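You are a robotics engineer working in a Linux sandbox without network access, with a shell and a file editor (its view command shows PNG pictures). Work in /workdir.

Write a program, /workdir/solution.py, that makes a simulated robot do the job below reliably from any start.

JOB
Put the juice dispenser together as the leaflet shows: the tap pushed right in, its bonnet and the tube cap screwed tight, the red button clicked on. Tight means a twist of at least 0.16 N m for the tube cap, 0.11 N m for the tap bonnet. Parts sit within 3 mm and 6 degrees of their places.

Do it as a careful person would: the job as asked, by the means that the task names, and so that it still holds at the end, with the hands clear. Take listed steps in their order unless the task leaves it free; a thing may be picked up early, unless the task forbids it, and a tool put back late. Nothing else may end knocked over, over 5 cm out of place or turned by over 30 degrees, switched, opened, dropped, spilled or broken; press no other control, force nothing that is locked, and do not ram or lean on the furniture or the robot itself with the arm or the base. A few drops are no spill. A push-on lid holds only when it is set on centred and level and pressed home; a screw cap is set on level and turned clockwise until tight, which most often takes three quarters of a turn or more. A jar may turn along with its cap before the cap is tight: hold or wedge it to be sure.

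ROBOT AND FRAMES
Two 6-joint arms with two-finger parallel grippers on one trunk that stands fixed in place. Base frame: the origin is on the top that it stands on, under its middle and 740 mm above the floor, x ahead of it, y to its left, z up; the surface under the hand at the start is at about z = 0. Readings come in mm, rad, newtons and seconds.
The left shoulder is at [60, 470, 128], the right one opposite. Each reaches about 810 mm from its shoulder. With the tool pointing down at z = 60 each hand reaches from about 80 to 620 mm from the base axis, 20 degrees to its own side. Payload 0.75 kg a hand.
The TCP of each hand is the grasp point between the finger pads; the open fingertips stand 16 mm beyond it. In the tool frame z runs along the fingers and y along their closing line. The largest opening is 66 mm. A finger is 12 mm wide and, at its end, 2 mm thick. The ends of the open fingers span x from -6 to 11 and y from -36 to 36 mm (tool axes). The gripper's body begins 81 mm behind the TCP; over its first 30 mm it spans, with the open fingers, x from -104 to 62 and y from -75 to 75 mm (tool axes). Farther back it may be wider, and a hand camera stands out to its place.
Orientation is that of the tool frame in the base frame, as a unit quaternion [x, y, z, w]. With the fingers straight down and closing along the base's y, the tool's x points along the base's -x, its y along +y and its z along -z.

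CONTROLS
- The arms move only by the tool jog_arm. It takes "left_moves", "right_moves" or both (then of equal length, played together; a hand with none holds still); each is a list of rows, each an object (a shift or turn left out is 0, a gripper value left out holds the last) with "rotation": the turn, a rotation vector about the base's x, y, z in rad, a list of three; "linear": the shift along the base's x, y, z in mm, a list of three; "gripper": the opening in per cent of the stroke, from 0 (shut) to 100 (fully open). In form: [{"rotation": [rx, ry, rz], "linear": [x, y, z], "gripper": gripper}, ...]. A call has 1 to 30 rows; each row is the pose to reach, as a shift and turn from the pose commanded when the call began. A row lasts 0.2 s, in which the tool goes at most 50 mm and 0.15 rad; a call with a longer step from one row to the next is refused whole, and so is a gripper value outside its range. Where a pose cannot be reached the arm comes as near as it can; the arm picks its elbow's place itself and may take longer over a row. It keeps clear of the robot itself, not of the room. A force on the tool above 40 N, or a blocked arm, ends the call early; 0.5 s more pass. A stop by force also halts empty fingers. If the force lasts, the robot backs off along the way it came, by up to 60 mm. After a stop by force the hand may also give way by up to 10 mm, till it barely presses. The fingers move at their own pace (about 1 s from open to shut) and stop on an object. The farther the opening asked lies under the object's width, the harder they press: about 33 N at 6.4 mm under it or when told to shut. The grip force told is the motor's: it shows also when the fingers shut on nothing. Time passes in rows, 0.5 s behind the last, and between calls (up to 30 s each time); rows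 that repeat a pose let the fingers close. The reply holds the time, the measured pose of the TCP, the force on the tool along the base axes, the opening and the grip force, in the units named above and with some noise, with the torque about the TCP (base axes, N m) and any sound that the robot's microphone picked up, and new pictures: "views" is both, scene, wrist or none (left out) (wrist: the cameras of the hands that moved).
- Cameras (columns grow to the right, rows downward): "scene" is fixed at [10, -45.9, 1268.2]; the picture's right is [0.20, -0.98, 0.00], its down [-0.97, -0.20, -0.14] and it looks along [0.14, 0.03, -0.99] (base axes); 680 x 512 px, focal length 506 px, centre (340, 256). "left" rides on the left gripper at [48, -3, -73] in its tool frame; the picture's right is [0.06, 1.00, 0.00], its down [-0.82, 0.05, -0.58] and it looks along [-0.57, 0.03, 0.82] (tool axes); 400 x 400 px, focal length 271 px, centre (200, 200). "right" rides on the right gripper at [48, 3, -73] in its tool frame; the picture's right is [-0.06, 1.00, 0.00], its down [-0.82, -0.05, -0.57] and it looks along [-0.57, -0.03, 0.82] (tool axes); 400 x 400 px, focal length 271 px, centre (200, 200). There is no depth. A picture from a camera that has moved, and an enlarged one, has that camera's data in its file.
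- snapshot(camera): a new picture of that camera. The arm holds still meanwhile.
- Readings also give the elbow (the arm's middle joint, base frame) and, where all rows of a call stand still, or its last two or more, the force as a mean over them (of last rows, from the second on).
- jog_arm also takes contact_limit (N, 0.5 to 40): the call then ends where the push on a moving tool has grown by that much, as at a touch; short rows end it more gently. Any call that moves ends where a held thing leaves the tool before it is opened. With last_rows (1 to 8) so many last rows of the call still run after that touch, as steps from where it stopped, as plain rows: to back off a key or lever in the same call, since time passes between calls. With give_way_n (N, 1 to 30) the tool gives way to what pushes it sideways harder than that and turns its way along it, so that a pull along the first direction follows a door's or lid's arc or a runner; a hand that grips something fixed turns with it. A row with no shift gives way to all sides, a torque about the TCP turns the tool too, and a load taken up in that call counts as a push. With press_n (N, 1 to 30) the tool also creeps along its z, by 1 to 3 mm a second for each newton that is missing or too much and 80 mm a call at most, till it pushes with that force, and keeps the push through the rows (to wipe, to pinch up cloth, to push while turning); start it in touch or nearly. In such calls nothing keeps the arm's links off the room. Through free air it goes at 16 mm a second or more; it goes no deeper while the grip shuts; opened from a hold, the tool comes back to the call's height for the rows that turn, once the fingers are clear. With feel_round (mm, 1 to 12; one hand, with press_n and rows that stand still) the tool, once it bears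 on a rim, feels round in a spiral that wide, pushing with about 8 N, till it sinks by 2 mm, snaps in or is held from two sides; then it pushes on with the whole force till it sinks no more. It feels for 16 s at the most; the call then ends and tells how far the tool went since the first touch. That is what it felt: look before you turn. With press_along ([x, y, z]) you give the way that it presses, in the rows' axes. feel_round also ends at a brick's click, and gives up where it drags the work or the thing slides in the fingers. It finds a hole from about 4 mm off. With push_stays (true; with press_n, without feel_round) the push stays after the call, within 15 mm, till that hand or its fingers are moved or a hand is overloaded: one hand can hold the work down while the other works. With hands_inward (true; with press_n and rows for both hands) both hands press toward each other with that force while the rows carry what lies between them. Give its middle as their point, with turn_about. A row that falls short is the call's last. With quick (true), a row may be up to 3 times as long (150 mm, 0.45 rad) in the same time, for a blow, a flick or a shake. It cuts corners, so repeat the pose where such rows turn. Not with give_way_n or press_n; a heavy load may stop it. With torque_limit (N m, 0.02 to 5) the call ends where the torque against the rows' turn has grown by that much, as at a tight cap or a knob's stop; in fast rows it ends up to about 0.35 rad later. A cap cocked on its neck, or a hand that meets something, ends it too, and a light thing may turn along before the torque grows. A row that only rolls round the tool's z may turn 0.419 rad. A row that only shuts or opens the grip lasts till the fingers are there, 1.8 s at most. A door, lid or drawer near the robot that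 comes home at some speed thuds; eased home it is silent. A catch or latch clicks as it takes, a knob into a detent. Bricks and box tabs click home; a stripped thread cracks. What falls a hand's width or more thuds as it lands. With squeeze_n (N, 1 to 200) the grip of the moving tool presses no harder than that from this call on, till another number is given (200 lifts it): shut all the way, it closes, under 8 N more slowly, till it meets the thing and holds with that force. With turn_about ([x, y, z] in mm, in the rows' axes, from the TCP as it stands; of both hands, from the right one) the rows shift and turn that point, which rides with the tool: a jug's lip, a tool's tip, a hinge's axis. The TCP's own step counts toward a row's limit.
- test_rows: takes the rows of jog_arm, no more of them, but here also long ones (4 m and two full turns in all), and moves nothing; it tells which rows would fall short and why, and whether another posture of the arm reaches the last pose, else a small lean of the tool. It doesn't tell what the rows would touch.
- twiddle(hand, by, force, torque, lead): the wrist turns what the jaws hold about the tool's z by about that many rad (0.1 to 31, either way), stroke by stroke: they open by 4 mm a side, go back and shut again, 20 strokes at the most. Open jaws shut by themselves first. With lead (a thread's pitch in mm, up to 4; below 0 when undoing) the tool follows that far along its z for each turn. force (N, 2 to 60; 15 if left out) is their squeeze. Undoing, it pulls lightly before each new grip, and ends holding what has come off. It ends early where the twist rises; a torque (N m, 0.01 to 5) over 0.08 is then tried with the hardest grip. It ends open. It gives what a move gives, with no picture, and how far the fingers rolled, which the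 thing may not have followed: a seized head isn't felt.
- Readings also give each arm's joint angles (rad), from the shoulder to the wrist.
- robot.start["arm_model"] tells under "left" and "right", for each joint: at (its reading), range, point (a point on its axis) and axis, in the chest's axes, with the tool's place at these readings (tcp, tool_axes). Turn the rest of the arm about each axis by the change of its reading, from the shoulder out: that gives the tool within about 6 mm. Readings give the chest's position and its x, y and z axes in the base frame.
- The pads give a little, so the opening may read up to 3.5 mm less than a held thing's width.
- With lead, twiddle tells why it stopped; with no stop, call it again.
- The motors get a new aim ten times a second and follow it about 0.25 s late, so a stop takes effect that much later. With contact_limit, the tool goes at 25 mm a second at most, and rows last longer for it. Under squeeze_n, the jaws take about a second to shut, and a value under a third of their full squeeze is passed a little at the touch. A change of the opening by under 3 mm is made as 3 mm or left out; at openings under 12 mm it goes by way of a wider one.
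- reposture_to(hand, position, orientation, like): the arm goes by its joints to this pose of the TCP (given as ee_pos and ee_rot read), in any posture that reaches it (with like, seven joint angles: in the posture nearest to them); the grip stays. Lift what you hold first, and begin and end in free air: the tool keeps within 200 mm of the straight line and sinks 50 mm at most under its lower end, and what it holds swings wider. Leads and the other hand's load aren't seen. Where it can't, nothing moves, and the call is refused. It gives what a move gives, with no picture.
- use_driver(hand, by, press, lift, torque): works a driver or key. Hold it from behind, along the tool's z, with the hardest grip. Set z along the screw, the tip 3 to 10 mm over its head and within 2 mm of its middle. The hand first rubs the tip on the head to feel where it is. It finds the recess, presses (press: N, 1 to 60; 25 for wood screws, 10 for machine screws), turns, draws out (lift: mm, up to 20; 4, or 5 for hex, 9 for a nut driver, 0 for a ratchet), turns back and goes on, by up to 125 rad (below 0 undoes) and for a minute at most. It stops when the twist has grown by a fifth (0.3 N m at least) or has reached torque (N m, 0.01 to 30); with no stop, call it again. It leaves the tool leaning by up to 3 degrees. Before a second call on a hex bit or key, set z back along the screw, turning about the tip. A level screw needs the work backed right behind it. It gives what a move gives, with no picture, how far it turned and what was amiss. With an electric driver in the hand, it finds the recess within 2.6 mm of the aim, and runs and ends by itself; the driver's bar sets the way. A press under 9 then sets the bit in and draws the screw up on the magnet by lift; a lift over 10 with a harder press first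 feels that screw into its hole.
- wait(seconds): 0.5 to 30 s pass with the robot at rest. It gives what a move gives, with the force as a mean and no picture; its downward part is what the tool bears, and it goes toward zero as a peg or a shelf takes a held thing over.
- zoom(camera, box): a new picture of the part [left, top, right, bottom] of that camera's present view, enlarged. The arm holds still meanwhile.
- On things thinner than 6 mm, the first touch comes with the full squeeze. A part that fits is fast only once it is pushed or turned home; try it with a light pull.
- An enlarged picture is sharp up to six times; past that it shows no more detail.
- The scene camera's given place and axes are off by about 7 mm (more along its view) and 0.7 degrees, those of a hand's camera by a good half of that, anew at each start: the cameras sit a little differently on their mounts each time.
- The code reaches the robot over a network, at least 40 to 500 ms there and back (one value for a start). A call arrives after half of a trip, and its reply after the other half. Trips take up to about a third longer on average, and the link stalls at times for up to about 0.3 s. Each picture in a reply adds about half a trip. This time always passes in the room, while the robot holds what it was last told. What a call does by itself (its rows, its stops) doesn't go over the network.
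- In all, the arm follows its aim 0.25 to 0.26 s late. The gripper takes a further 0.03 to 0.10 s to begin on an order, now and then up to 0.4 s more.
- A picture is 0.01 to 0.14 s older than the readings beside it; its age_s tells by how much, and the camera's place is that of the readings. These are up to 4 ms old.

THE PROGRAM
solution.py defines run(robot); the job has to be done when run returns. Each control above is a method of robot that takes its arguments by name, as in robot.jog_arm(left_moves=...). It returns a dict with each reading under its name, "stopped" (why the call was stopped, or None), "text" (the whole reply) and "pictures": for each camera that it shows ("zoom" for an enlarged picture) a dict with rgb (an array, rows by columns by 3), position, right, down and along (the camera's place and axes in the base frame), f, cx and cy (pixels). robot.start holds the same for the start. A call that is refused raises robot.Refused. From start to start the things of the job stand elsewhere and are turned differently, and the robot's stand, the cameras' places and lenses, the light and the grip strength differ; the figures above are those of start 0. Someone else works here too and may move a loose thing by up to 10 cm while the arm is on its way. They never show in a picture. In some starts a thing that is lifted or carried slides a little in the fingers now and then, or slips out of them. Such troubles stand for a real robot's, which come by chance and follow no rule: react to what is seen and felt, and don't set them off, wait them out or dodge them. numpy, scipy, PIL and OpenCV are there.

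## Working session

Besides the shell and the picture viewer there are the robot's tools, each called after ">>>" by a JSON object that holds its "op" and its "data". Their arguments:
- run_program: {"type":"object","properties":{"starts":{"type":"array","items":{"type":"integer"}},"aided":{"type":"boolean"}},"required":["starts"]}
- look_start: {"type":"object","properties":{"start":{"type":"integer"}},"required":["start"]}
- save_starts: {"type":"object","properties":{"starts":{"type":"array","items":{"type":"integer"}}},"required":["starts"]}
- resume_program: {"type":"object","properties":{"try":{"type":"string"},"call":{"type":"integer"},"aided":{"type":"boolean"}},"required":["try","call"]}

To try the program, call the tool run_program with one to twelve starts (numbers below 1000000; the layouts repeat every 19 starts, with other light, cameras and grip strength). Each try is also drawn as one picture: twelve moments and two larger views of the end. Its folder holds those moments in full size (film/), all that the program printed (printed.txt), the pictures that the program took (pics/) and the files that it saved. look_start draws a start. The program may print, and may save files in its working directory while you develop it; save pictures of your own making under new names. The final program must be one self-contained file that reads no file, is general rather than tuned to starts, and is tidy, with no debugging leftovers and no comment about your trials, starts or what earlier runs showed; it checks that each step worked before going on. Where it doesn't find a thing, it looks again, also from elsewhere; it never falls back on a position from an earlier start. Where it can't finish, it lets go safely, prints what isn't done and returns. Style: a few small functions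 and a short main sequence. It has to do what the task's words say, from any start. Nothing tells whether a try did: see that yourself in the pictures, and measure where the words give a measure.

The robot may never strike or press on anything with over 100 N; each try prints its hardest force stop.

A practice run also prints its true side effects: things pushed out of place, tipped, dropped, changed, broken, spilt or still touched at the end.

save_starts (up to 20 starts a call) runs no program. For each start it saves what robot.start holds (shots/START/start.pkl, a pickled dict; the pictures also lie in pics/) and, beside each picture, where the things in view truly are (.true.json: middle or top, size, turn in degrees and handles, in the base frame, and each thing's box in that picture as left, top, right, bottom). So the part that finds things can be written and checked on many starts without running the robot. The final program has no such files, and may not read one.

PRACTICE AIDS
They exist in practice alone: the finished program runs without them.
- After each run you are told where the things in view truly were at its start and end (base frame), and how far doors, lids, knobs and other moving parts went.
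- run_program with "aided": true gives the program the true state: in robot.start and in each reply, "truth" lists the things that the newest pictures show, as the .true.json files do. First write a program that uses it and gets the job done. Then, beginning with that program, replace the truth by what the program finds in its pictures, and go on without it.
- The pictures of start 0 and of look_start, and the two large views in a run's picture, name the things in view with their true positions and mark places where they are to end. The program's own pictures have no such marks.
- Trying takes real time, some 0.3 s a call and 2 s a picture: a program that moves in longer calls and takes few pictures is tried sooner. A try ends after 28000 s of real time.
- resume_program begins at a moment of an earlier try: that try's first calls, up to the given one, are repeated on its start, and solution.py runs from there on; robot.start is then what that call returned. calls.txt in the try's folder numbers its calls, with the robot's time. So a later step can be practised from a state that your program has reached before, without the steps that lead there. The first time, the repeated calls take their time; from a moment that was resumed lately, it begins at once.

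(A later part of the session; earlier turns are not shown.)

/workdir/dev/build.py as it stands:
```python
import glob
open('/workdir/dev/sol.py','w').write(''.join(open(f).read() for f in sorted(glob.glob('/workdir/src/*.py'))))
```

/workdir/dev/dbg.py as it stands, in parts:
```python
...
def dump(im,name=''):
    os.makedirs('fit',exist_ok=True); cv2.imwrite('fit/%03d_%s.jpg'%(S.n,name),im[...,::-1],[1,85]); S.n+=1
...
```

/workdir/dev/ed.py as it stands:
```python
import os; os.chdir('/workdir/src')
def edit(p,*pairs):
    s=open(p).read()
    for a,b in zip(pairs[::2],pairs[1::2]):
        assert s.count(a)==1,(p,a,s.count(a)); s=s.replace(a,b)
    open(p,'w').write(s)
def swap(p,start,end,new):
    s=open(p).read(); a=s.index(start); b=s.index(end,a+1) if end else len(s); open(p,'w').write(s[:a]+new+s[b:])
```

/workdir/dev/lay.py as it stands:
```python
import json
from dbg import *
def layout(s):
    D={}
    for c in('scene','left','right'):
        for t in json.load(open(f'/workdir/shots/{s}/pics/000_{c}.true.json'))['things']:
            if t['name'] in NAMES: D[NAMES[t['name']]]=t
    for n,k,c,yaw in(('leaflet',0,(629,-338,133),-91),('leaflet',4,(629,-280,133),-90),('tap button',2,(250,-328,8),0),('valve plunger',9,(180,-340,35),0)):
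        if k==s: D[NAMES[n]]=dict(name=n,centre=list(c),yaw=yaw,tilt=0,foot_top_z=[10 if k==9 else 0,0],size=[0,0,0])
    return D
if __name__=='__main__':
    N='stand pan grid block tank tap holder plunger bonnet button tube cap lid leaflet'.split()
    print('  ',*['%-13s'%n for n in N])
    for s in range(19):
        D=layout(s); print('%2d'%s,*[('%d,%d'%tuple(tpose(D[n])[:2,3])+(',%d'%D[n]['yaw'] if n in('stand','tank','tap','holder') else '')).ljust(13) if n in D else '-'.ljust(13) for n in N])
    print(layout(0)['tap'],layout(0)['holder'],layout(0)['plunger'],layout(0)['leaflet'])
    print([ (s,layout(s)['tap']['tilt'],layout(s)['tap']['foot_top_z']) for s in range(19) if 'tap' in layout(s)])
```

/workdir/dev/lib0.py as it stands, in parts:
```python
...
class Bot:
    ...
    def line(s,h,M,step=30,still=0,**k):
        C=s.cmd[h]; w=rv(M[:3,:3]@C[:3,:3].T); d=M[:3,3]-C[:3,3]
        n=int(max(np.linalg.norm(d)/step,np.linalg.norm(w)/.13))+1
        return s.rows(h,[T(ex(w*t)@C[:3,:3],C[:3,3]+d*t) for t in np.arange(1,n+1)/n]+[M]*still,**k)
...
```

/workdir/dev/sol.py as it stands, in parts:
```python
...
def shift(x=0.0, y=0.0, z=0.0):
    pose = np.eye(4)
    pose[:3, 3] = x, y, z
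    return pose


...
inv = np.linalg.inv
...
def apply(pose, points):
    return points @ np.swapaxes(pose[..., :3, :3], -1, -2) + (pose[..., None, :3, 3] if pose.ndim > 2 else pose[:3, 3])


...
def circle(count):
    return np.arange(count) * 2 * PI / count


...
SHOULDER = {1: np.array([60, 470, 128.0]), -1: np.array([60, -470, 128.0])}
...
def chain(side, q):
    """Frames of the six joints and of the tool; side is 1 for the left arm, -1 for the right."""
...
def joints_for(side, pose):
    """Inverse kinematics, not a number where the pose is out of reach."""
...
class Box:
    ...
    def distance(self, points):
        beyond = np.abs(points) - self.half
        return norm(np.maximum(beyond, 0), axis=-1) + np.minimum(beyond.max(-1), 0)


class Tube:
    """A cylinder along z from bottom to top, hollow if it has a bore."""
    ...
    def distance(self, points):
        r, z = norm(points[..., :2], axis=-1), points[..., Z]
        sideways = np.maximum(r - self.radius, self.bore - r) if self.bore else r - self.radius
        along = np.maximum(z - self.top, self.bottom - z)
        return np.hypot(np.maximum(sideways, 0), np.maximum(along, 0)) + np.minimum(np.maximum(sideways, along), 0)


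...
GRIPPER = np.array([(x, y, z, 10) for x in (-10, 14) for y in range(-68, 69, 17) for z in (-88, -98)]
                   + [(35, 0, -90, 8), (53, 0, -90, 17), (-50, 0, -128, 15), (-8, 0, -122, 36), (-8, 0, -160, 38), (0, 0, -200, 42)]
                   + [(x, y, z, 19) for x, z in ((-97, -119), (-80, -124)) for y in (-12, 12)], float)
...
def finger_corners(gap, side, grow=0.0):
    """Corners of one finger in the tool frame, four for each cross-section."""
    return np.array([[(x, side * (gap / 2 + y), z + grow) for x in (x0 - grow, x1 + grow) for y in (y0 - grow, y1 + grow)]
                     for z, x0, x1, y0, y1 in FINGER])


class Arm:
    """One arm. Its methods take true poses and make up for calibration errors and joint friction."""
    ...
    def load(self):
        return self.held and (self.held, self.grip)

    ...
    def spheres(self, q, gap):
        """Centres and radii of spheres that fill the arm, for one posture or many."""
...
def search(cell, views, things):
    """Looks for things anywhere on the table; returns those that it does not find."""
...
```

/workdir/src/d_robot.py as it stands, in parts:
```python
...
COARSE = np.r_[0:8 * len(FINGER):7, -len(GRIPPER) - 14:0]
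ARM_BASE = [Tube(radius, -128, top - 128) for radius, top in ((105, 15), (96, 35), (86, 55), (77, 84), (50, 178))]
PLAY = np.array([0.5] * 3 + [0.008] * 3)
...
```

```bash
cd /workdir/dev; cat > self3.py <<'E'
import pickle,re,collections,numpy as np,cv2
from sol import *
D=sum([pickle.load(open('/workdir/runs/069_start%d/self.pkl'%k,'rb')) for k in (3,4)],[])
B=[];F=[]
for side,gap,P,q,t in D:
    if t.startswith('every'): F.append((side,gap,P))
    elif "robot's body" in t and 'row 2 (' in t:
        s=float(re.search(r'short by ([\d.]+)',t).group(1)); B.append((side,gap,shift(z=s)@P,s))
print(np.unique([b[3] for b in B]))
def tips(side,gap,P):
    p=apply(P,np.concatenate([finger_corners(gap,s).reshape(-1,3) for s in (-1,1)]))-SHOULDER[side]*(1,1,0)
    p[:,1]*=-side
    return p
im=np.full((900,1600,3),255,np.uint8)
for L,col in ((F,(0,200,0)),(B,(0,0,255))):
    for b in L:
        p=tips(*b[:3]); 
        t=p[[0,1,2,3,40,41,42,43]]; t=t[np.hypot(t[:,0],t[:,1]).argmin()]
        cv2.circle(im,(int(200+t[0]*3),int(600-t[1]*3)),2,col,-1)
        cv2.circle(im,(int(800+np.hypot(t[0],t[1])*3.5),int(750-t[2]*3.5)),2,col,-1)
for r in (50,100,150): cv2.circle(im,(200,600),r*3,(0,0,0),1); cv2.line(im,(int(800+r*3.5),0),(int(800+r*3.5),900),(0,0,0))
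for z in (0,50,100): cv2.line(im,(800,int(750-z*3.5)),(1600,int(750-z*3.5)),(0,0,0))
cv2.imwrite('/workdir/pics/a.png',im)
pickle.dump((B,F),open('selfBF.pkl','wb'))
E
python3 self3.py
```

```text
[  3.   4.   5.   6.   7.   8.   9.  10.  11.  12.  13.  14.  15.  16.
  17.  18.  19.  20.  21.  23.  24.  25.  26.  27.  28.  29.  30.  31.
  32.  33.  34.  35.  36.  37.  38.  40.  41.  42.  43.  44.  45.  46.
  47.  48.  49.  50.  51.  52.  53.  54.  55.  56.  57.  58.  59.  60.
  61.  62.  63.  64.  65.  66.  67.  68.  69.  70.  71.  72.  73.  74.
  75.  76.  77.  78.  79.  80.  81.  82.  83.  84.  85.  86.  87.  88.
  89.  90.  91.  92.  93.  94.  97.  98. 101. 103. 108. 111.]
```

View /workdir/pics/a.png

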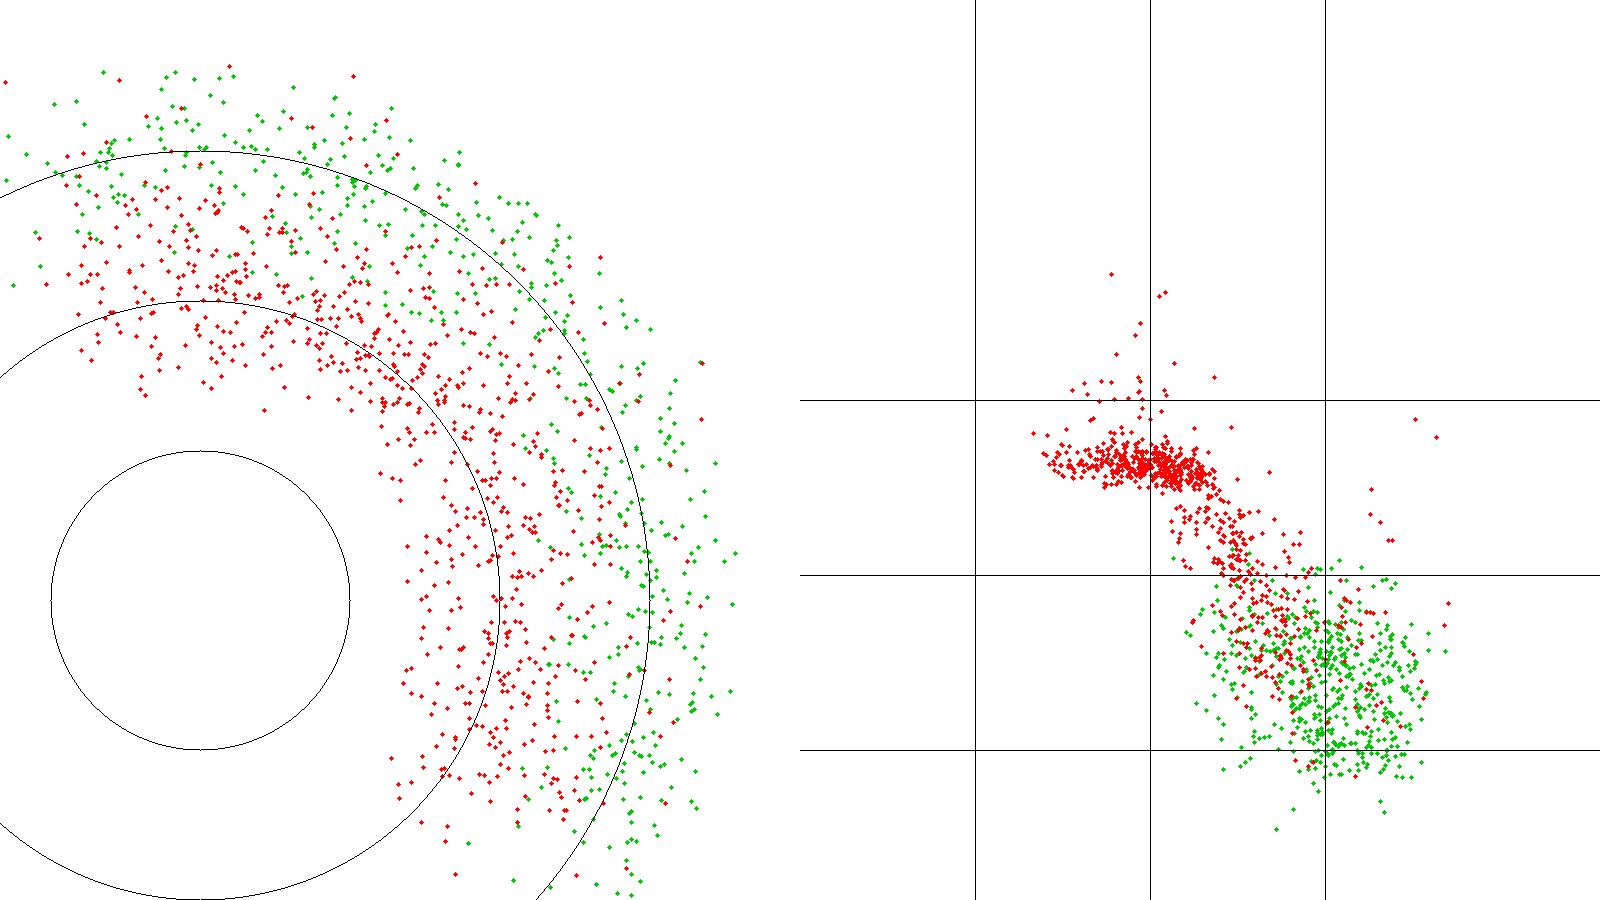

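```bash
cd /workdir/dev; cat > self4.py <<'E'
import pickle,numpy as np
from sol import *
from scipy.optimize import least_squares
np.set_printoptions(precision=1,suppress=True,linewidth=200)
B,F=pickle.load(open('selfBF.pkl','rb'))
def pts(side,gap,P):
    f=np.concatenate([finger_corners(gap,s).reshape(-1,3) for s in (-1,1)])
    p=apply(P,np.r_[f,GRIPPER[:,:3]])-SHOULDER[side]*(1,1,0); p[:,1]*=-side
    return p
rad=np.r_[np.zeros(80),GRIPPER[:,3]]
for usegap in (None,66):
  PB=np.array([pts(b[0],usegap or b[1],b[2]) for b in B]); PF=np.array([pts(b[0],usegap or b[1],b[2]) for b in F])
  def d(x,P): return (Tube(x[0],-100,x[1]).distance(P-(x[3],x[4],0))-rad).min(1)-x[2]
  r=least_squares(lambda x: np.r_[d(x,PB),np.minimum(d(x,PF),0)],[100,70,12,0,0],loss='soft_l1',f_scale=1.5)
  print(usegap,r.x,r.cost); e=d(r.x,PB); print(np.percentile(e,[1,5,25,50,75,90,95,99]),np.sort(d(r.x,PF))[:20])
  for g in (66,30): print(g,np.percentile([v for v,b in zip(e,B) if abs(b[1]-g)<5 and b[2][2,3]<75],[5,25,50,75,95]))
E
python3 self4.py
```

```text
None [151.5 112.8 -33.   -3.4  -5. ] 2135.313690914521
[-7.7 -4.9 -1.7  0.1  1.9  4.1  5.1 22.3] [-8.7 -6.9 -6.5 -6.  -5.4 -5.1 -4.9 -4.8 -4.5 -3.9 -3.7 -3.7 -3.3 -3.3 -3.2 -2.9 -2.8 -2.3 -2.2 -2.1]
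66 [-5.9 -2.5 -0.3  2.1  4.7]
30 [-6.6 -1.4  1.1  3.5  6.4]
66 [ 294.7  265.2 -181.     7.3    3.7] 1261.2925157431068
[-6.1 -1.5 -0.9  0.   1.3  2.4  4.1 17.9] [-11.3 -11.  -10.6  -9.3  -8.   -6.6  -5.7  -5.1  -4.   -4.   -3.5  -3.4  -3.1  -3.1  -1.5  -1.5  -1.5  -1.5  -1.5  -1.5]
66 [-2.  -1.  -0.1  1.1  2.8]
30 [-2.8 -1.   0.   1.4  3.7]
```

```bash
cd /workdir/dev; cat > self4.py <<'E'
import pickle,numpy as np
from sol import *
from scipy.optimize import least_squares
np.set_printoptions(precision=1,suppress=True,linewidth=200)
B,F=pickle.load(open('selfBF.pkl','rb'))
def loc(b):
    P=shift(*-SHOULDER[b[0]]*(1,1,0))@b[2]; return P
PB=np.array([loc(b) for b in B]); PF=np.array([loc(b) for b in F])
def d(x,P):
    f=np.array([(sx,sy*x[3],x[6]) for sx in (x[4],x[5]) for sy in (-1,1)]+[(sx,sy*x[7],x[10]) for sx in (x[8],x[9]) for sy in (-1,1)])
    return Tube(x[0],-100,x[1]).distance(apply(P,f)).min(1)-x[2]
for m in (0,5,10,15):
  r=least_squares(lambda x: np.r_[d(x,PB),2*np.minimum(d(x,PF),0),100*(x[2]-m)],[110-m,78-m,m,35,-3,9,16,50,-15,19,-20],loss='soft_l1',f_scale=1.)
  print(r.x,r.cost); e=d(r.x,PB); print(np.percentile(e,[1,5,25,50,75,90,95,99]),np.sort(d(r.x,PF))[:20])
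for k in np.argsort(-e)[:16]: print(round(e[k]),B[k][3],PB[k][:3,3],PB[k][:3,2],joints_for(B[k][0],B[k][2]))
ef=d(r.x,PF)
for k in np.argsort(ef)[:10]: print(round(ef[k]),PF[k][:3,3],PF[k][:3,2],PF[k][:3,1],joints_for(F[k][0],F[k][2]))
E
python3 self4.py
```

```text
[124.2  97.9  -0.   25.5   2.6   2.6  -2.3  38.1 -16.2  15.1 -46. ] 3098.546710534516
[-14.4  -9.7  -2.9   0.5   3.5   7.5  10.7  26.3] [-10.4  -8.2  -7.4  -7.   -6.4  -5.6  -4.8  -4.6  -4.5  -3.5  -3.5  -3.5  -3.1  -3.1  -2.9  -2.6  -2.2  -2.1  -1.9  -1.9]
[119.6  92.9   5.   25.4   2.9   2.9  -2.2  37.9 -15.7  14.8 -45.4] 3162.9635814848198
[-14.4  -9.8  -3.1   0.3   3.5   7.5  10.5  27.3] [-10.2  -8.6  -8.1  -7.2  -6.5  -5.6  -5.   -4.5  -4.4  -3.9  -3.8  -3.7  -3.5  -3.2  -3.1  -3.1  -2.7  -2.5  -2.1  -2.1]
[116.7  90.1  10.   23.5   3.3   3.3  -4.5  36.2 -12.9  12.8 -46.5] 3259.32448414007
[-14.3 -10.2  -3.1   0.3   3.6   7.5  10.8  27.5] [-9.2 -9.1 -8.4 -7.1 -5.9 -5.4 -4.2 -4.2 -4.1 -3.9 -3.8 -3.8 -3.7 -3.7 -2.9 -2.6 -2.6 -2.5 -1.9 -1.7]
[111.1  83.6  15.   24.6   2.4   2.4  -2.6  36.5 -14.5  13.7 -44.5] 3335.2754664101667
[-14.7 -10.3  -3.1   0.3   4.    8.   11.6  28.1] [-9.9 -9.1 -8.2 -7.1 -6.2 -5.8 -5.1 -4.2 -4.  -3.9 -3.8 -3.8 -3.8 -3.6 -3.2 -2.9 -2.9 -2.9 -2.8 -2.5]
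39 84.0 [119.2 -23.3 132.2] [ 0.4  0.6 -0.6] [ 1.4 -0.6  2.7 -0.6  1.7 -1.1]
34 94.0 [  20.  -112.2  142. ] [-0.7 -0.5 -0.6] [ 0.1 -0.5  2.7  0.6  1.8 -0. ]
33 108.0 [ 58.6 107.5 136.9] [ 0.8 -0.  -0.6] [ 2.3 -0.5  2.7 -0.6  1.7 -0.2]
32 52.0 [139.3 -79.9  92.4] [ 0.4 -0.1 -0.9] [ 0.8 -0.9  2.7 -0.2  1.  -2.9]
32 17.0 [ 26.8 175.7  28.7] [-0.1  0.2 -1. ] [ 1.2 -0.5  2.8  0.3  0.7  2.8]
31 3.0 [155.9 -94.6  51.7] [ 0.5  0.1 -0.9] [ 1.1 -0.5  2.8 -0.6  0.9 -2.2]
29 3.0 [ 73.  160.5  27.9] [ 0.3  0.2 -0.9] [ 1.5 -0.5  2.8 -0.5  0.7  0.7]
28 25.0 [ -29.2 -181.9   36.8] [-0.5 -0.2 -0.9] [ 1.2 -0.3  2.7  0.7  0.9  2. ]
28 49.0 [  72.4 -167.7   97. ] [-0.3 -0.7 -0.6] [ 0.2 -0.5  2.8  0.9  1.3  1.2]
27 92.0 [164.7 -94.6 105.8] [ 0.2 -0.8 -0.6] [-0.5 -0.5  2.8  1.   1.3  0.8]
26 101.0 [  10.6 -124.1  115.2] [-0.6 -0.4 -0.7] [ 0.3 -0.6  2.7  0.6  1.6  1.1]
24 94.0 [100.9 -40.  122.3] [ 0.4  0.5 -0.8] [-1.4 -0.7  2.7  0.5  1.6  0.5]
22 30.0 [158.2   5.2  76.4] [ 0.3  0.2 -0.9] [ 0.3 -0.8  2.8 -0.4  1.  -2.6]
19 32.0 [ 30.7 159.3  55.9] [-0.6  0.4 -0.6] [ 0.5 -0.2  2.7  0.7  1.3  1.9]
19 90.0 [  41.  -121.1  114.3] [-0.6 -0.6 -0.6] [ 0.  -0.4  2.7  0.6  1.6 -2.4]
17 3.0 [173.1  -0.2  16.4] [ 0.2 -0.1 -1. ] [-0.2 -0.4  2.8  0.3  0.6 -0.1]
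-10 [141.9  36.8  40.1] [ 0. -0. -1.] [-0.3 -0.9  0. ] [ 0.3 -0.5  2.7 -0.   0.9 -2.5]
-9 [-10.4 138.8  21.4] [-0.3 -0.3 -0.9] [-0.1 -0.9  0.4] [ 1.3 -0.1  2.6  0.2  1.1 -1.8]
-8 [151.7 -25.9  44.5] [ 0. -0. -1.] [1. 0. 0.] [ 0.2 -0.5  2.7  0.   0.9 -1.4]
-7 [ 54.6 147.9  28.5] [ 0. -0. -1.] [-0.1 -1.   0. ] [ 1.2 -0.4  2.7 -0.   0.8 -1.8]
-6 [ 36.5 150.4  34.5] [ 0. -0. -1.] [-0.5  0.9 -0. ] [ 1.3 -0.4  2.7 -0.   0.9  0.8]
-6 [136.  -22.9  41.6] [-0.6  0.  -0.8] [-0.8 -0.   0.6] [ 0.1 -0.   2.4  0.   1.3  1.7]
-5 [  91.1 -120.5   47. ] [ 0.1 -0.  -1. ] [1.  0.1 0.1] [ 1.  -0.6  2.7 -0.1  0.9 -0.4]
-4 [   0. -161.   39.] [ 0.  0. -1.] [-0.5  0.9  0. ] [ 1.6 -0.4  2.7 -0.   0.9  2. ]
-4 [  56.1 -140.    18.1] [-0.2  0.1 -1. ] [ 0.5 -0.8 -0.2] [ 1.1 -0.2  2.6  0.1  1.  -1.6]
-4 [  67.9 -110.5   38.9] [-0.5 -0.3 -0.8] [-0.7 -0.2  0.6] [ 0.3 -0.2  2.7  0.5  1.2  1.9]
```

```bash
cd /workdir/dev; cat > self5.py <<'E'
import pickle,numpy as np,cv2
from sol import *
B,F=pickle.load(open('selfBF.pkl','rb'))
c=np.array([finger_corners(66,s) for s in (-1,1)]) # 2,10,4,3
t=np.linspace(0,1,10)[:,None,None,None,None]
f=(c[None,:,:-1]*(1-t)+c[None,:,1:]*t).reshape(-1,3)
im=np.full((900,1600,3),255,np.uint8)
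for L,col in ((F,(0,200,0)),(B,(0,0,255))):
    for b in L:
        p=apply(b[2],f)-SHOULDER[b[0]]*(1,1,0); p[:,1]*=-b[0]
        if p[:,2].min()>70: continue
        p=p[p[:,2]<82]; r=np.hypot(p[:,0],p[:,1]); k=r.argmin(); az=np.arctan2(p[k,1],p[k,0]); q=joints_for(b[0],b[2])
        cv2.circle(im,(int(150+az*170),int(880-(r[k]-95)*14)),2,col,-1)
        cv2.circle(im,(int(800+(az-q[0])*200),int(880-(r[k]-95)*14)),2,col,-1)
        cv2.circle(im,(int(1100+p[:,2].min()*6+100),int(880-(r[k]-95)*14)),2,col,-1)
for r in range(100,160,10): cv2.line(im,(0,880-(r-95)*14),(1600,880-(r-95)*14),(0,0,0)); cv2.putText(im,str(r),(0,880-(r-95)*14),0,.6,(0,0,0))
cv2.imwrite('/workdir/pics/a.png',im)
E
python3 self5.py
```

```text
(no output)
```

View /workdir/pics/a.png

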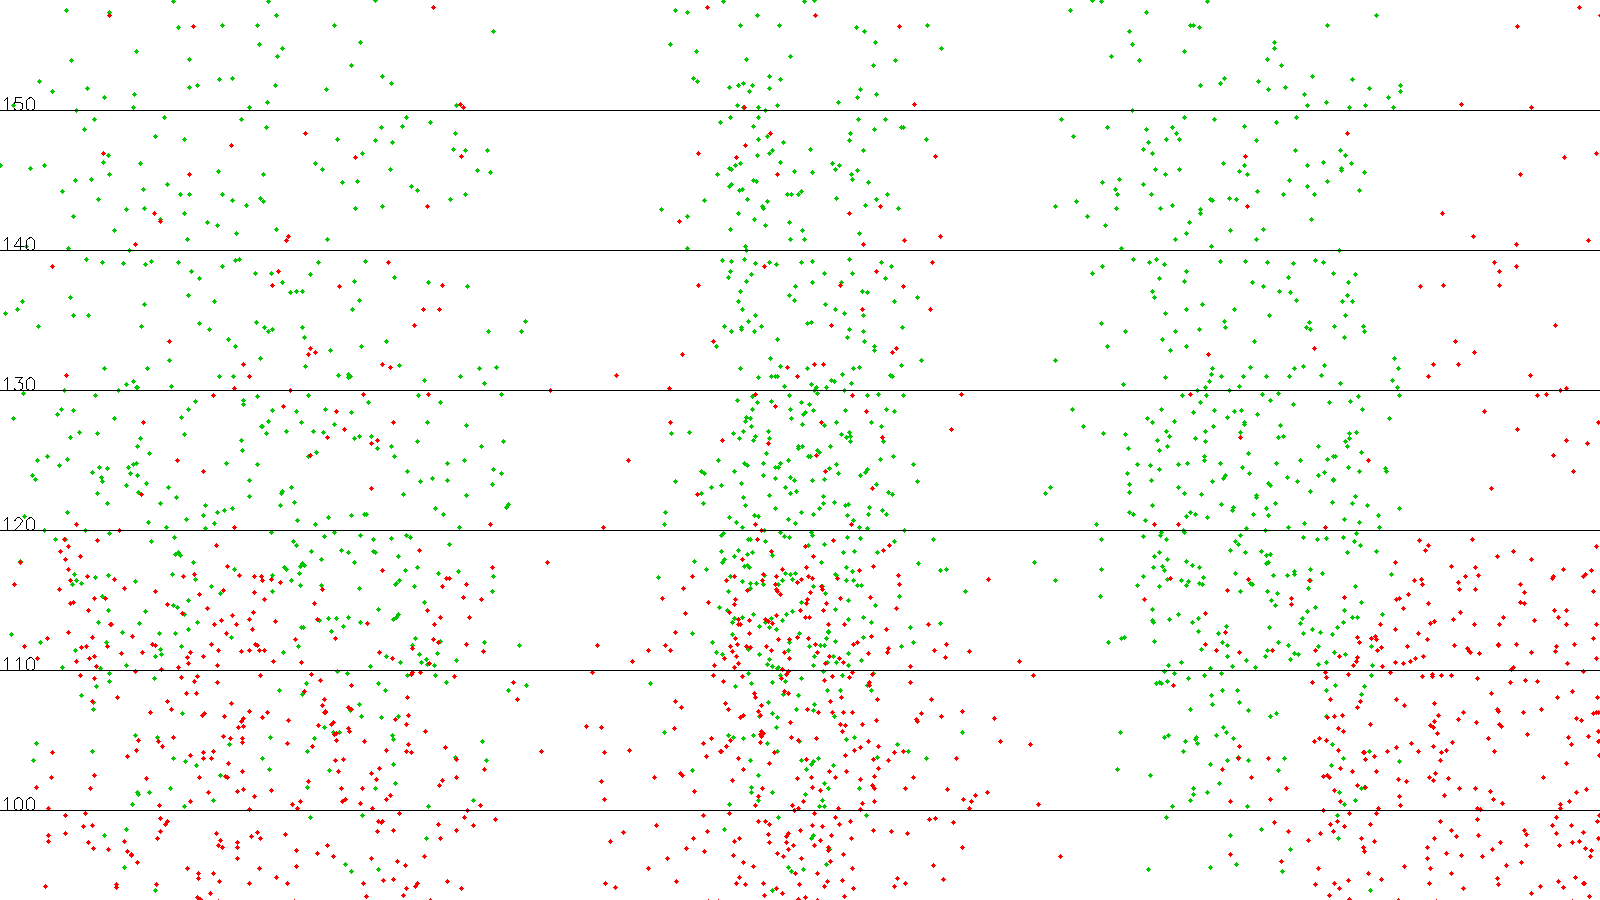

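```bash
cd /workdir/dev; cat > self4.py <<'E'
import pickle,numpy as np
from sol import *
from scipy.optimize import least_squares
np.set_printoptions(precision=1,suppress=True,linewidth=200)
B,F=pickle.load(open('selfBF.pkl','rb'))
def loc(b): return shift(*-SHOULDER[b[0]]*(1,1,0))@b[2]
B=[b for b in B if joints_for(b[0],b[2])[2]<2.7]
for gap in 66,30:
 PB=np.array([loc(b) for b in B if abs(b[1]-gap)<5]); PF=np.array([loc(b) for b in F if abs(b[1]-gap)<5])
 print(gap,len(PB),len(PF))
 def d(x,P):
    s=x[2:].reshape(-1,4); f=np.r_[s[:,:3],s[:,:3]*(1,-1,1)]
    return (Tube(x[0],-100,x[1]).distance(apply(P,f))-np.r_[s[:,3],s[:,3]]).min(1)
 for x0 in ([102,70,3,gap/2,10,15,3,gap/2+5,-20,25],[102,79,3,gap/2,10,8,3,gap/2+5,-10,15,3,gap/2+5,-40,25],[80,50,3,gap/2,10,35,3,gap/2+5,-20,45]):
  r=least_squares(lambda x: np.r_[d(x,PB),2*np.minimum(d(x,PF),0)],x0,loss='cauchy',f_scale=2.)
  print(r.x,r.cost); e=d(r.x,PB); print('  ',np.percentile(e,[1,5,25,50,75,90,95,99]),np.sort(d(r.x,PF))[:10])
E
python3 self4.py
```

```text
66 347 241
[116.9  83.4   3.3  34.7  10.9   2.1  -1.5  31.8 -31.8  22.7] 742.9763604984291
   [-9.1 -4.9 -1.9  0.1  2.3  5.3  7.1 17.3] [-16.5  -6.3  -2.8  -2.8  -2.4  -0.1   0.3   0.6   1.1   1.8]
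[123.3  89.5   3.4  34.2  11.6  -4.6   1.6  37.3 -14.7   3.8   1.6  37.  -46.3  15.1] 678.1946188487875
   [-7.  -4.6 -1.7  0.3  2.1  4.7  6.1 15.1] [-6.3 -6.3 -3.2 -2.5 -1.4 -1.1 -0.3 -0.2 -0.   0. ]
[114.7  79.    2.1  35.1   8.8   8.4   0.6  36.  -38.5  24.3] 748.6262551778478
   [-8.3 -5.  -1.8  0.1  2.4  4.9  7.  14.3] [-9.5 -8.6 -5.9 -3.9 -3.1 -0.9 -0.6 -0.5 -0.1 -0. ]
30 269 280
[117.1  84.6   3.9  15.4  12.4  -0.2  -1.9  13.4 -27.3  21.1] 573.0129022404494
   [-7.6 -5.3 -1.7  0.3  2.5  5.1  8.3 15.1] [-2.  -0.8 -0.6 -0.4 -0.3 -0.1  0.4  2.1  2.4  2.5]
[103.9  73.4   4.3  14.8   0.3  23.2  23.6  36.  -19.7   8.4  -7.7  24.6 -27.1  25.9] 566.1363491845555
   [-13.3  -6.4  -2.    0.2   2.1   4.1   5.5  11.5] [-6.2 -4.  -3.3 -2.5 -1.5 -0.6 -0.3 -0.3 -0.1  0.3]
[104.2  73.1   4.2  14.3   0.1  23.7  -2.   18.5 -32.2  34.2] 588.9582684214187
   [-12.1  -6.8  -2.1   0.2   2.2   4.3   5.9  10.7] [-6.7 -5.2 -3.2 -2.5 -1.8 -0.6 -0.4 -0.4 -0.4  0.3]
```

```bash
cd /workdir/dev; cat > self6.py <<'E'
import pickle,numpy as np
from sol import *
np.set_printoptions(precision=1,suppress=True,linewidth=200)
B,F=pickle.load(open('selfBF.pkl','rb'))
class A: pass
def sph(b):
    a=A(); a.side=b[0]; c,r=Arm.spheres(a,joints_for(b[0],b[2]),b[1]); return c[:-14]-SHOULDER[b[0]]*(1,1,0),r[:-14]
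CB=np.array([sph(b)[0] for b in B]); CF=np.array([sph(b)[0] for b in F]); r=sph(B[0])[1]
def cl(M,C): return (distance(M,np.eye(4),C)-r).min(1)
for R,H,R2,H2 in [(113,84,50,178),(116,84,50,178),(118,84,50,178),(116,84,60,178),(116,84,65,178),(116,84,70,170),(116,84,70,190),(116,84,80,178)]:
    M=[Tube(R,0,H),Tube(R2,0,H2)]; e=cl(M,CB); f=cl(M,CF)
    print(R,H,R2,H2,'boundary',np.percentile(e,[5,25,50,75,90,95,98,99]),(e>3).sum(),'free<0:',(f<0).sum(),(f<-3).sum())
M=[Tube(116,0,84),Tube(60,0,178)]; e=cl(M,CB)
for k in np.argsort(-e)[:25]:
    d=distance(M[1:],np.eye(4),CB[k])-r; j=d.argmin(); q=joints_for(B[k][0],B[k][2])
    fr=chain(B[k][0],q); loc=apply(inv(fr[1]),CB[k]+SHOULDER[B[k][0]]*(1,1,0)); dd=np.hypot(loc[:,0],loc[:,1])-r; dd[loc[:,2]<0]=999; i=dd.argmin()
    print(round(e[k]),B[k][3],q,round(d[j]),CB[k][j],r[j],'| upper',round(dd[i]),loc[i],r[i])
E
python3 self6.py
```

```text
113 84 50 178 boundary [-8.9 -5.4 -2.9 -0.   1.9  3.1  4.1  4.7] 40 free<0: 62 23
116 84 50 178 boundary [-10.2  -6.1  -3.7  -1.4   0.3   1.4   2.1   2.6] 6 free<0: 94 48
118 84 50 178 boundary [-10.9  -6.3  -4.3  -2.3  -0.4   0.4   1.3   1.8] 3 free<0: 117 62
116 84 60 178 boundary [-16.2  -7.1  -4.3  -1.9   0.1   1.    1.8   2.5] 4 free<0: 97 53
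116 84 65 178 boundary [-20.9  -8.   -4.7  -2.2   0.    0.9   1.7   2.5] 4 free<0: 102 55
116 84 70 170 boundary [-22.1  -8.8  -4.9  -2.2   0.    0.8   1.7   2.4] 4 free<0: 105 61
116 84 70 190 boundary [-26.4 -13.7  -6.4  -2.9  -0.1   0.7   1.7   2.4] 4 free<0: 105 61
116 84 80 178 boundary [-31.7 -16.8  -8.   -3.9  -0.8   0.3   1.4   2. ] 4 free<0: 117 73
5 32.0 [ 1.   0.1  2.5 -0.5  1.4  2.7] 59 [ 73.5 105.7 110. ] 10.0 | upper 120 [130.   -3.    0.9] 10.0
4 14.0 [ 2.3 -0.3  2.7 -0.6  0.9  2.1] 28 [-36.4 -91.5 108.7] 10.0 | upper 141 [182.6  -0.1  26.6] 42.0
3 5.0 [-0.7 -0.4  2.6  0.2  1.   0.7] 35 [ 64.9  83.  131. ] 10.0 | upper 161 [202.7   0.   36.5] 42.0
3 40.0 [-0.5 -0.5  2.7  0.   0.9 -1.6] 29 [ 92.  -36.5 148.5] 10.0 | upper 159 [201.   -0.   35.6] 42.0
3 23.0 [-0.1 -0.1  2.6  0.7  1.3 -2.7] 39 [105.5 -28.  117.1] 10.0 | upper 139 [129.4 -90.2  70.4] 19.0
3 80.0 [ 1.2 -0.7  2.6 -0.   1.3  1.6] 3 [ 31.3  52.  190.6] 10.0 | upper 77 [86.6 -8.3  5.6] 10.0
3 57.0 [-0.4 -0.6  2.6 -0.   1.  -2.1] 27 [ 75.2 -61.6 163.4] 10.0 | upper 141 [178.7   5.8   2.8] 38.0
2 14.0 [ 2.1 -0.5  2.6 -0.3  1.1  1.6] 17 [-18.8  84.9 150.8] 10.0 | upper 146 [183.6 -18.    5.3] 38.0
2 49.0 [ 0.3 -0.5  2.6  0.3  1.2 -2.5] 23 [ 90.8 -17.9 148.2] 10.0 | upper 115 [107.7 -80.3  34.9] 19.0
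2 23.0 [-0.3 -0.5  2.6 -0.2  1.   2. ] 28 [ 93.3 -31.6 159.7] 10.0 | upper 150 [147.9 -82.6   0.1] 19.0
2 67.0 [-0.6 -0.6  2.6  0.   1.1  1.8] 6 [ 65.2 -38.  164.1] 10.0 | upper 141 [178.6  -7.8   5.2] 38.0
2 52.0 [ 0.5 -0.6  2.7 -0.   1.1  2.4] 12 [ 86.6 -22.3 188.9] 19.0 | upper 89 [ 89.6 -59.4  12.2] 19.0
2 46.0 [ 1.8 -0.5  2.7 -0.   1.  -1.8] 13 [ -9.8  82.1 156.2] 10.0 | upper 154 [196.2   0.   33.1] 42.0
2 89.0 [ 1.8 -0.7  2.6  0.   1.2  1.7] 7 [-13.4  71.3 190. ] 10.0 | upper 85 [95.4  0.1  2.5] 10.0
2 31.0 [ 2.  -0.6  2.7 -0.2  0.9  1.8] 14 [-19.5 -82.  153.1] 10.0 | upper 146 [188.3  -0.   29.3] 42.0
2 86.0 [-0.5 -0.6  2.6  0.   1.2  0.9] 21 [ 65.6 -47.6 148.1] 0.0 | upper 105 [110.3 -33.2   0.7] 10.0
2 5.0 [ 0.1 -0.1  2.6 -0.5  1.  -0.7] 36 [105.2 -15.4 108.3] 10.0 | upper 155 [192.6 -11.5   1.5] 38.0
2 80.0 [ 0.3 -0.4  2.5 -0.   1.5  0.6] 24 [83.7  3.7 94.8] 0.0 | upper 96 [90.3 31.8 12.4] 0.0
2 41.0 [ 0.6 -0.6  2.6 -0.   1.1  0.9] 19 [ 86.4 -21.  175. ] 10.0 | upper 147 [184.8   6.2   1.7] 38.0
2 21.0 [ 0.4 -0.4  2.7  0.   0.9  1.9] 25 [ 80.4  51.3 124.1] 10.0 | upper 151 [192.6   0.   31.3] 42.0
2 56.0 [ 0.2 -0.3  2.7  0.7  1.1 -0.1] 49 [90.8 60.2 85.6] 0.0 | upper 152 [189.2  22.    2.2] 38.0
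2 51.0 [ 1.  -0.7  2.7 -0.3  0.9  2.2] 10 [ 52.7 -60.8 144.3] 10.0 | upper 136 [178.1  -0.1  24.6] 42.0
2 16.0 [ 0.8 -0.4  2.6  0.1  1.1  0.2] 31 [ 57.9  90.9 151.9] 17.0 | upper 158 [196.3   0.4   5. ] 38.0
2 9.0 [-0.4 -0.5  2.6  0.   1.1 -2.2] 29 [ 72.9  67.3 151.3] 10.0 | upper 112 [108.9 -73.7   5.8] 19.0
2 26.0 [ 0.8 -0.6  2.7  0.2  1.   0.5] 37 [ 73.4  63.5 105.9] 0.0 | upper 154 [195.9  -0.   33. ] 42.0
```

```bash
cd /workdir/dev; python3 - <<'E'
from ed import *
edit('d_robot.py',"ARM_BASE = [Tube(radius, -128, top - 128) for radius, top in ((105, 15), (96, 35), (86, 55), (77, 84), (50, 178))]","# The room around its own base that an arm keeps out of.\nARM_BASE = [Tube(116, -128, -44), Tube(55, -128, 50)]")
E
python3 build.py; cat t16.py mock.py; python3 lay.py | head -70
```

```text
import mock
from mock import *
g=Cell.travel
def travel(self,arm,goal,gap=None):
    try: g(self,arm,goal,gap)
    except Trouble:
        q = goal if goal.ndim == 1 else joints_for(arm.side, goal)
        ld=arm.held and (arm.held,arm.grip)
        print('from',arm.pose[:3,3],np.degrees(arm.joints),'to',chain(arm.side,q)[-1][:3,3],np.degrees(q),'rooms',self.clearance(arm,np.array([arm.joints,q]),max(arm.gap,gap or 0),load=ld),'held',arm.held and arm.held.name)
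        for t in self.known():
            r=self.clearance(arm,np.array([arm.joints,q]),max(arm.gap,gap or 0),but=[o for o in self.known() if o is not t],load=ld)
            if r.min()<14: print('   ',t.name,r)
        raise
Cell.travel=travel
for s in sys.argv[1:]: go(int(s))
import sys,pickle,time,traceback,json
import numpy as np, sol
from sol import *
from dbg import tpose,vec
from lay import layout

np.set_printoptions(precision=1,suppress=True,linewidth=200)
class Robot:
    class Refused(Exception): pass
    def __init__(s): s.start=pickle.load(open('/workdir/shots/0/start.pkl','rb'))
OUT=[]; ROOM=[99,'']
def jog(self,poses,gap=None):
    q=joints_for(self.side,poses[-1])
    if np.isnan(q).any(): OUT.append('[unreachable]'); return False
    self.reading=self.command=poses[-1]; self.q=q; self.force=np.zeros(3)
    if gap is not None: self.gap=gap or max(0,self.cell.things[CUR[0]].handle.width-1.5 if CUR[0] in HANDLES and self.side==CUR[1] else 0)
    if self.held: self.held.pose=self.pose@self.grip
    return True
CUR=['',1]
sol.DEAD_BAND[:]=0
Arm.jog=jog
def push(self,goal,way,force,beyond=4,step=3): self.jog([goal]); self.cell.snapped=True
Arm.push=push
def bear(self,last,goal,force=None): self.jog([goal]); self.n=getattr(self,'n',0)+1
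Arm.bear=bear
Arm.twist=lambda self,readings=1: .3 if self.n%40>37 else 0
Cell.hand_view=lambda self,arm,point=None,zoom=2: arm.lens
Cell.sight=lambda self,view,thing,least=0: True
Cell.sight_held=lambda self,view,arm,least=0: True
def wrapf(name,f):
    g=getattr(sol,name)
    def h(*a,**k): f(*a,**k); return g(*a,**k)
    setattr(sol,name,h)
def onpick(cell,arm,thing,grasp):
    CUR[:]=thing.name,arm.side; P=thing.pose@grasp
    OUT.append('%s:%s lean %d'%(thing.name,arm.name[0],round(np.degrees(np.arccos(min(1,-P[2,2]))))))
wrapf('pick',onpick)
wrapf('put_down',lambda c,a,p: OUT.append('->(%d,%d)'%tuple(p[:2,3])))
wrapf('enter',lambda c,a,s,d: OUT.append('q6 %d sl %.2f'%(np.degrees(a.q[5]),slack(a.q))))
wrapf('drag',lambda c,a,s,g: (OUT.append('d'),CUR.__setitem__(0,'')))
def onregrip(c,a,t,tool): CUR[:]=t.name,a.side
wrapf('regrip',onregrip)
fr=sol.free_rolls
def free_rolls(c,a,t):
    r=fr(c,a,t); m='rolls %d..%d'%tuple(np.degrees(r[[0,-1],5]))
    if OUT[-1]!=m: OUT.append(m)
    return r
sol.free_rolls=free_rolls
def go(s):
    c=Cell(Robot()); D=layout(s); T=c.things; T['clutter'].pose=None
    for n in D: c.expect(T[n],tpose(D[n]),spread(1,1,.01,.01))
    T['plunger'].base=T['holder']
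    for a in c.arms: a.jog([chain(a.side,REST)[-1]])
    t=time.time(); OUT.clear()
    for text,action,name in STEPS:
        try: action(c,T[name]); park(c)
        except Trouble as e:
            OUT.append('!!!! %s: %s (line %s)'%(text,e,[f.name for f in traceback.extract_tb(e.__traceback__)][1:])); break
        OUT.append('|')
    print(s,'%.0fs'%(time.time()-t),' '.join(OUT),flush=True); return c
if __name__=='__main__':
    for s in map(int,sys.argv[1:]): go(s)
   stand         pan           grid          block         tank          tap           holder        plunger       bonnet        button        tube          cap           lid           leaflet      
 0 298,-8,88     176,210       243,354       270,510       430,201,-122  268,-364,2    194,-242,-72  185,-282      121,9         350,-421      451,-146      308,-145      442,-293      629,-338     
 1 408,-25,-77   178,-92       167,119       127,285       368,290,95    181,-393,89   270,-305,-90  249,-340      278,-176      98,-336       410,-194      340,-190      418,-360      624,-321     
 2 328,41,95     213,259       426,453       275,420       417,260,43    68,-273,-84   202,-152,-94  179,-186      309,-100      250,-328      469,-140      397,-89       392,-323      619,-216     
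 3 294,3,96      345,457       269,258       218,457       508,229,47    89,-76,-109   265,-213,-85  247,-249      170,-170      154,-333      440,-158      387,-258      396,-374      629,-250     
 4 412,0,-88     385,202       227,157       277,345       592,246,60    192,-26,-152  234,-232,-77  221,-271      331,-133      165,-341      456,-172      338,-248      398,-418      629,-280     
 5 428,2,-87     146,101       179,314       450,429       404,250,47    289,-421,-134 284,-252,-79  270,-291      211,-121      86,-204       423,-146      327,-131      433,-276      619,-336     
 6 418,5,-79     200,200       447,391       233,351       524,207,139   301,-154,-162 213,-262,-91  192,-297      198,-127      173,-385      429,-166      354,-155      370,-319      627,-265     
 7 240,-20,87    302,157       153,356       79,166        372,335,-54   35,-174,56    227,-314,-93  205,-348      167,-177      244,-478      483,-41       359,-176      368,-323      575,-320     
 8 431,-3,-92    230,147       375,187       256,479       523,210,177   34,-244,-13   272,-309,-86  253,-345      81,-106       184,-347      440,-130      260,-176      420,-281      627,-261     
 9 339,-61,-89   46,238        105,54        336,100       490,183,16    174,-176,-42  205,-308,-98  180,-340      67,-216       63,-315       378,-204      303,-183      362,-339      579,-330     
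10 386,-34,-85   171,253       520,298       277,350       498,144,103   83,-230,126   233,-331,-94  210,-364      158,-68       337,-523      423,-222      301,-215      367,-341      570,-353     
11 394,6,-95     162,106       251,210       137,323       392,271,-11   169,-375,-37  282,-263,-93  259,-297      183,-110      136,-247      450,-119      296,-127      380,-451      601,-291     
12 300,94,88     250,311       282,479       142,191       437,304,2     437,-162,154  206,-208,-117 171,-230      110,40        362,-451      426,-77       188,-55       374,-317      578,-213     
13 333,-16,93    176,165       301,243       233,411       495,167,-108  153,-135,-22  285,-267,-90  264,-302      203,22        97,-296       428,-131      271,-153      432,-259      628,-300     
14 313,-39,-85   344,381       107,125       223,166       402,195,43    89,-177,151   223,-323,-92  201,-357      249,-226      331,-503      409,-200      341,-228      351,-351      568,-354     
15 350,50,-90    266,395       411,517       4,175         483,229,-109  146,-94,170   225,-245,-89  204,-280      118,-8        12,-243       349,-135      220,-87       353,-270      550,-274     
16 258,-27,-103  481,12        195,154       174,347       380,324,-27   349,-502,29   167,-317,-112 135,-342      168,-184      185,-425      467,-103      336,-194      360,-320      565,-388     
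17 554,63,-88    200,231       155,16        251,441       413,270,141   292,66,-90    238,-242,-96  214,-275      176,-137      95,-332       442,-169      332,-40       368,-388      629,-280     
18 421,5,-73     177,-2        309,251       166,259       449,349,61    224,-446,-28  270,-255,-90  249,-290      81,-177       174,-338      430,-182      358,-209      412,-371      629,-280     
{'name': 'tap body', 'centre': [290.0, -359.0, 12.0], 'size': [25.0, 68.0, 56.0], 'yaw': 2.0, 'tilt': 90, 'foot_top_z': [-1.0, 25.0]} {'name': 'tap holder', 'centre': [194.0, -242.0, 14.0], 'size': [110.0, 80.0, 29.0], 'yaw': -72.0, 'tilt': 0, 'foot_top_z': [0.0, 29.0], 'box': [0, 0, 82, 35]} {'name': 'valve plunger', 'centre': [185.0, -282.0, 35.0], 'size': [12.0, 12.0, 50.0], 'yaw': -72.0, 'tilt': 0, 'foot_top_z': [10.0, 60.0]} {'name': 'leaflet', 'centre': [629, -338, 133], 'yaw': -91, 'tilt': 0, 'foot_top_z': [0, 0], 'size': [0, 0, 0]}
[(0, 90, [-1.0, 25.0]), (1, 90, [-1.0, 25.0]), (2, 90, [-1.0, 25.0]), (3, 90, [-1.0, 25.0]), (4, 90, [-1.0, 25.0]), (5, 90, [-1.0, 25.0]), (6, 90, [-1.0, 25.0]), (7, 90, [-1.0, 25.0]), (8, 90, [-1.0, 25.0]), (9, 90, [-1.0, 25.0]), (10, 90, [-1.0, 25.0]), (11, 90, [-1.0, 25.0]), (12, 90, [-1.0, 25.0]), (13, 90, [-1.0, 25.0]), (14, 90, [-1.0, 25.0]), (15, 90, [-1.0, 25.0]), (16, 90, [-1.0, 25.0]), (17, 90, [-1.0, 25.0]), (18, 90, [-1.0, 25.0])]
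```

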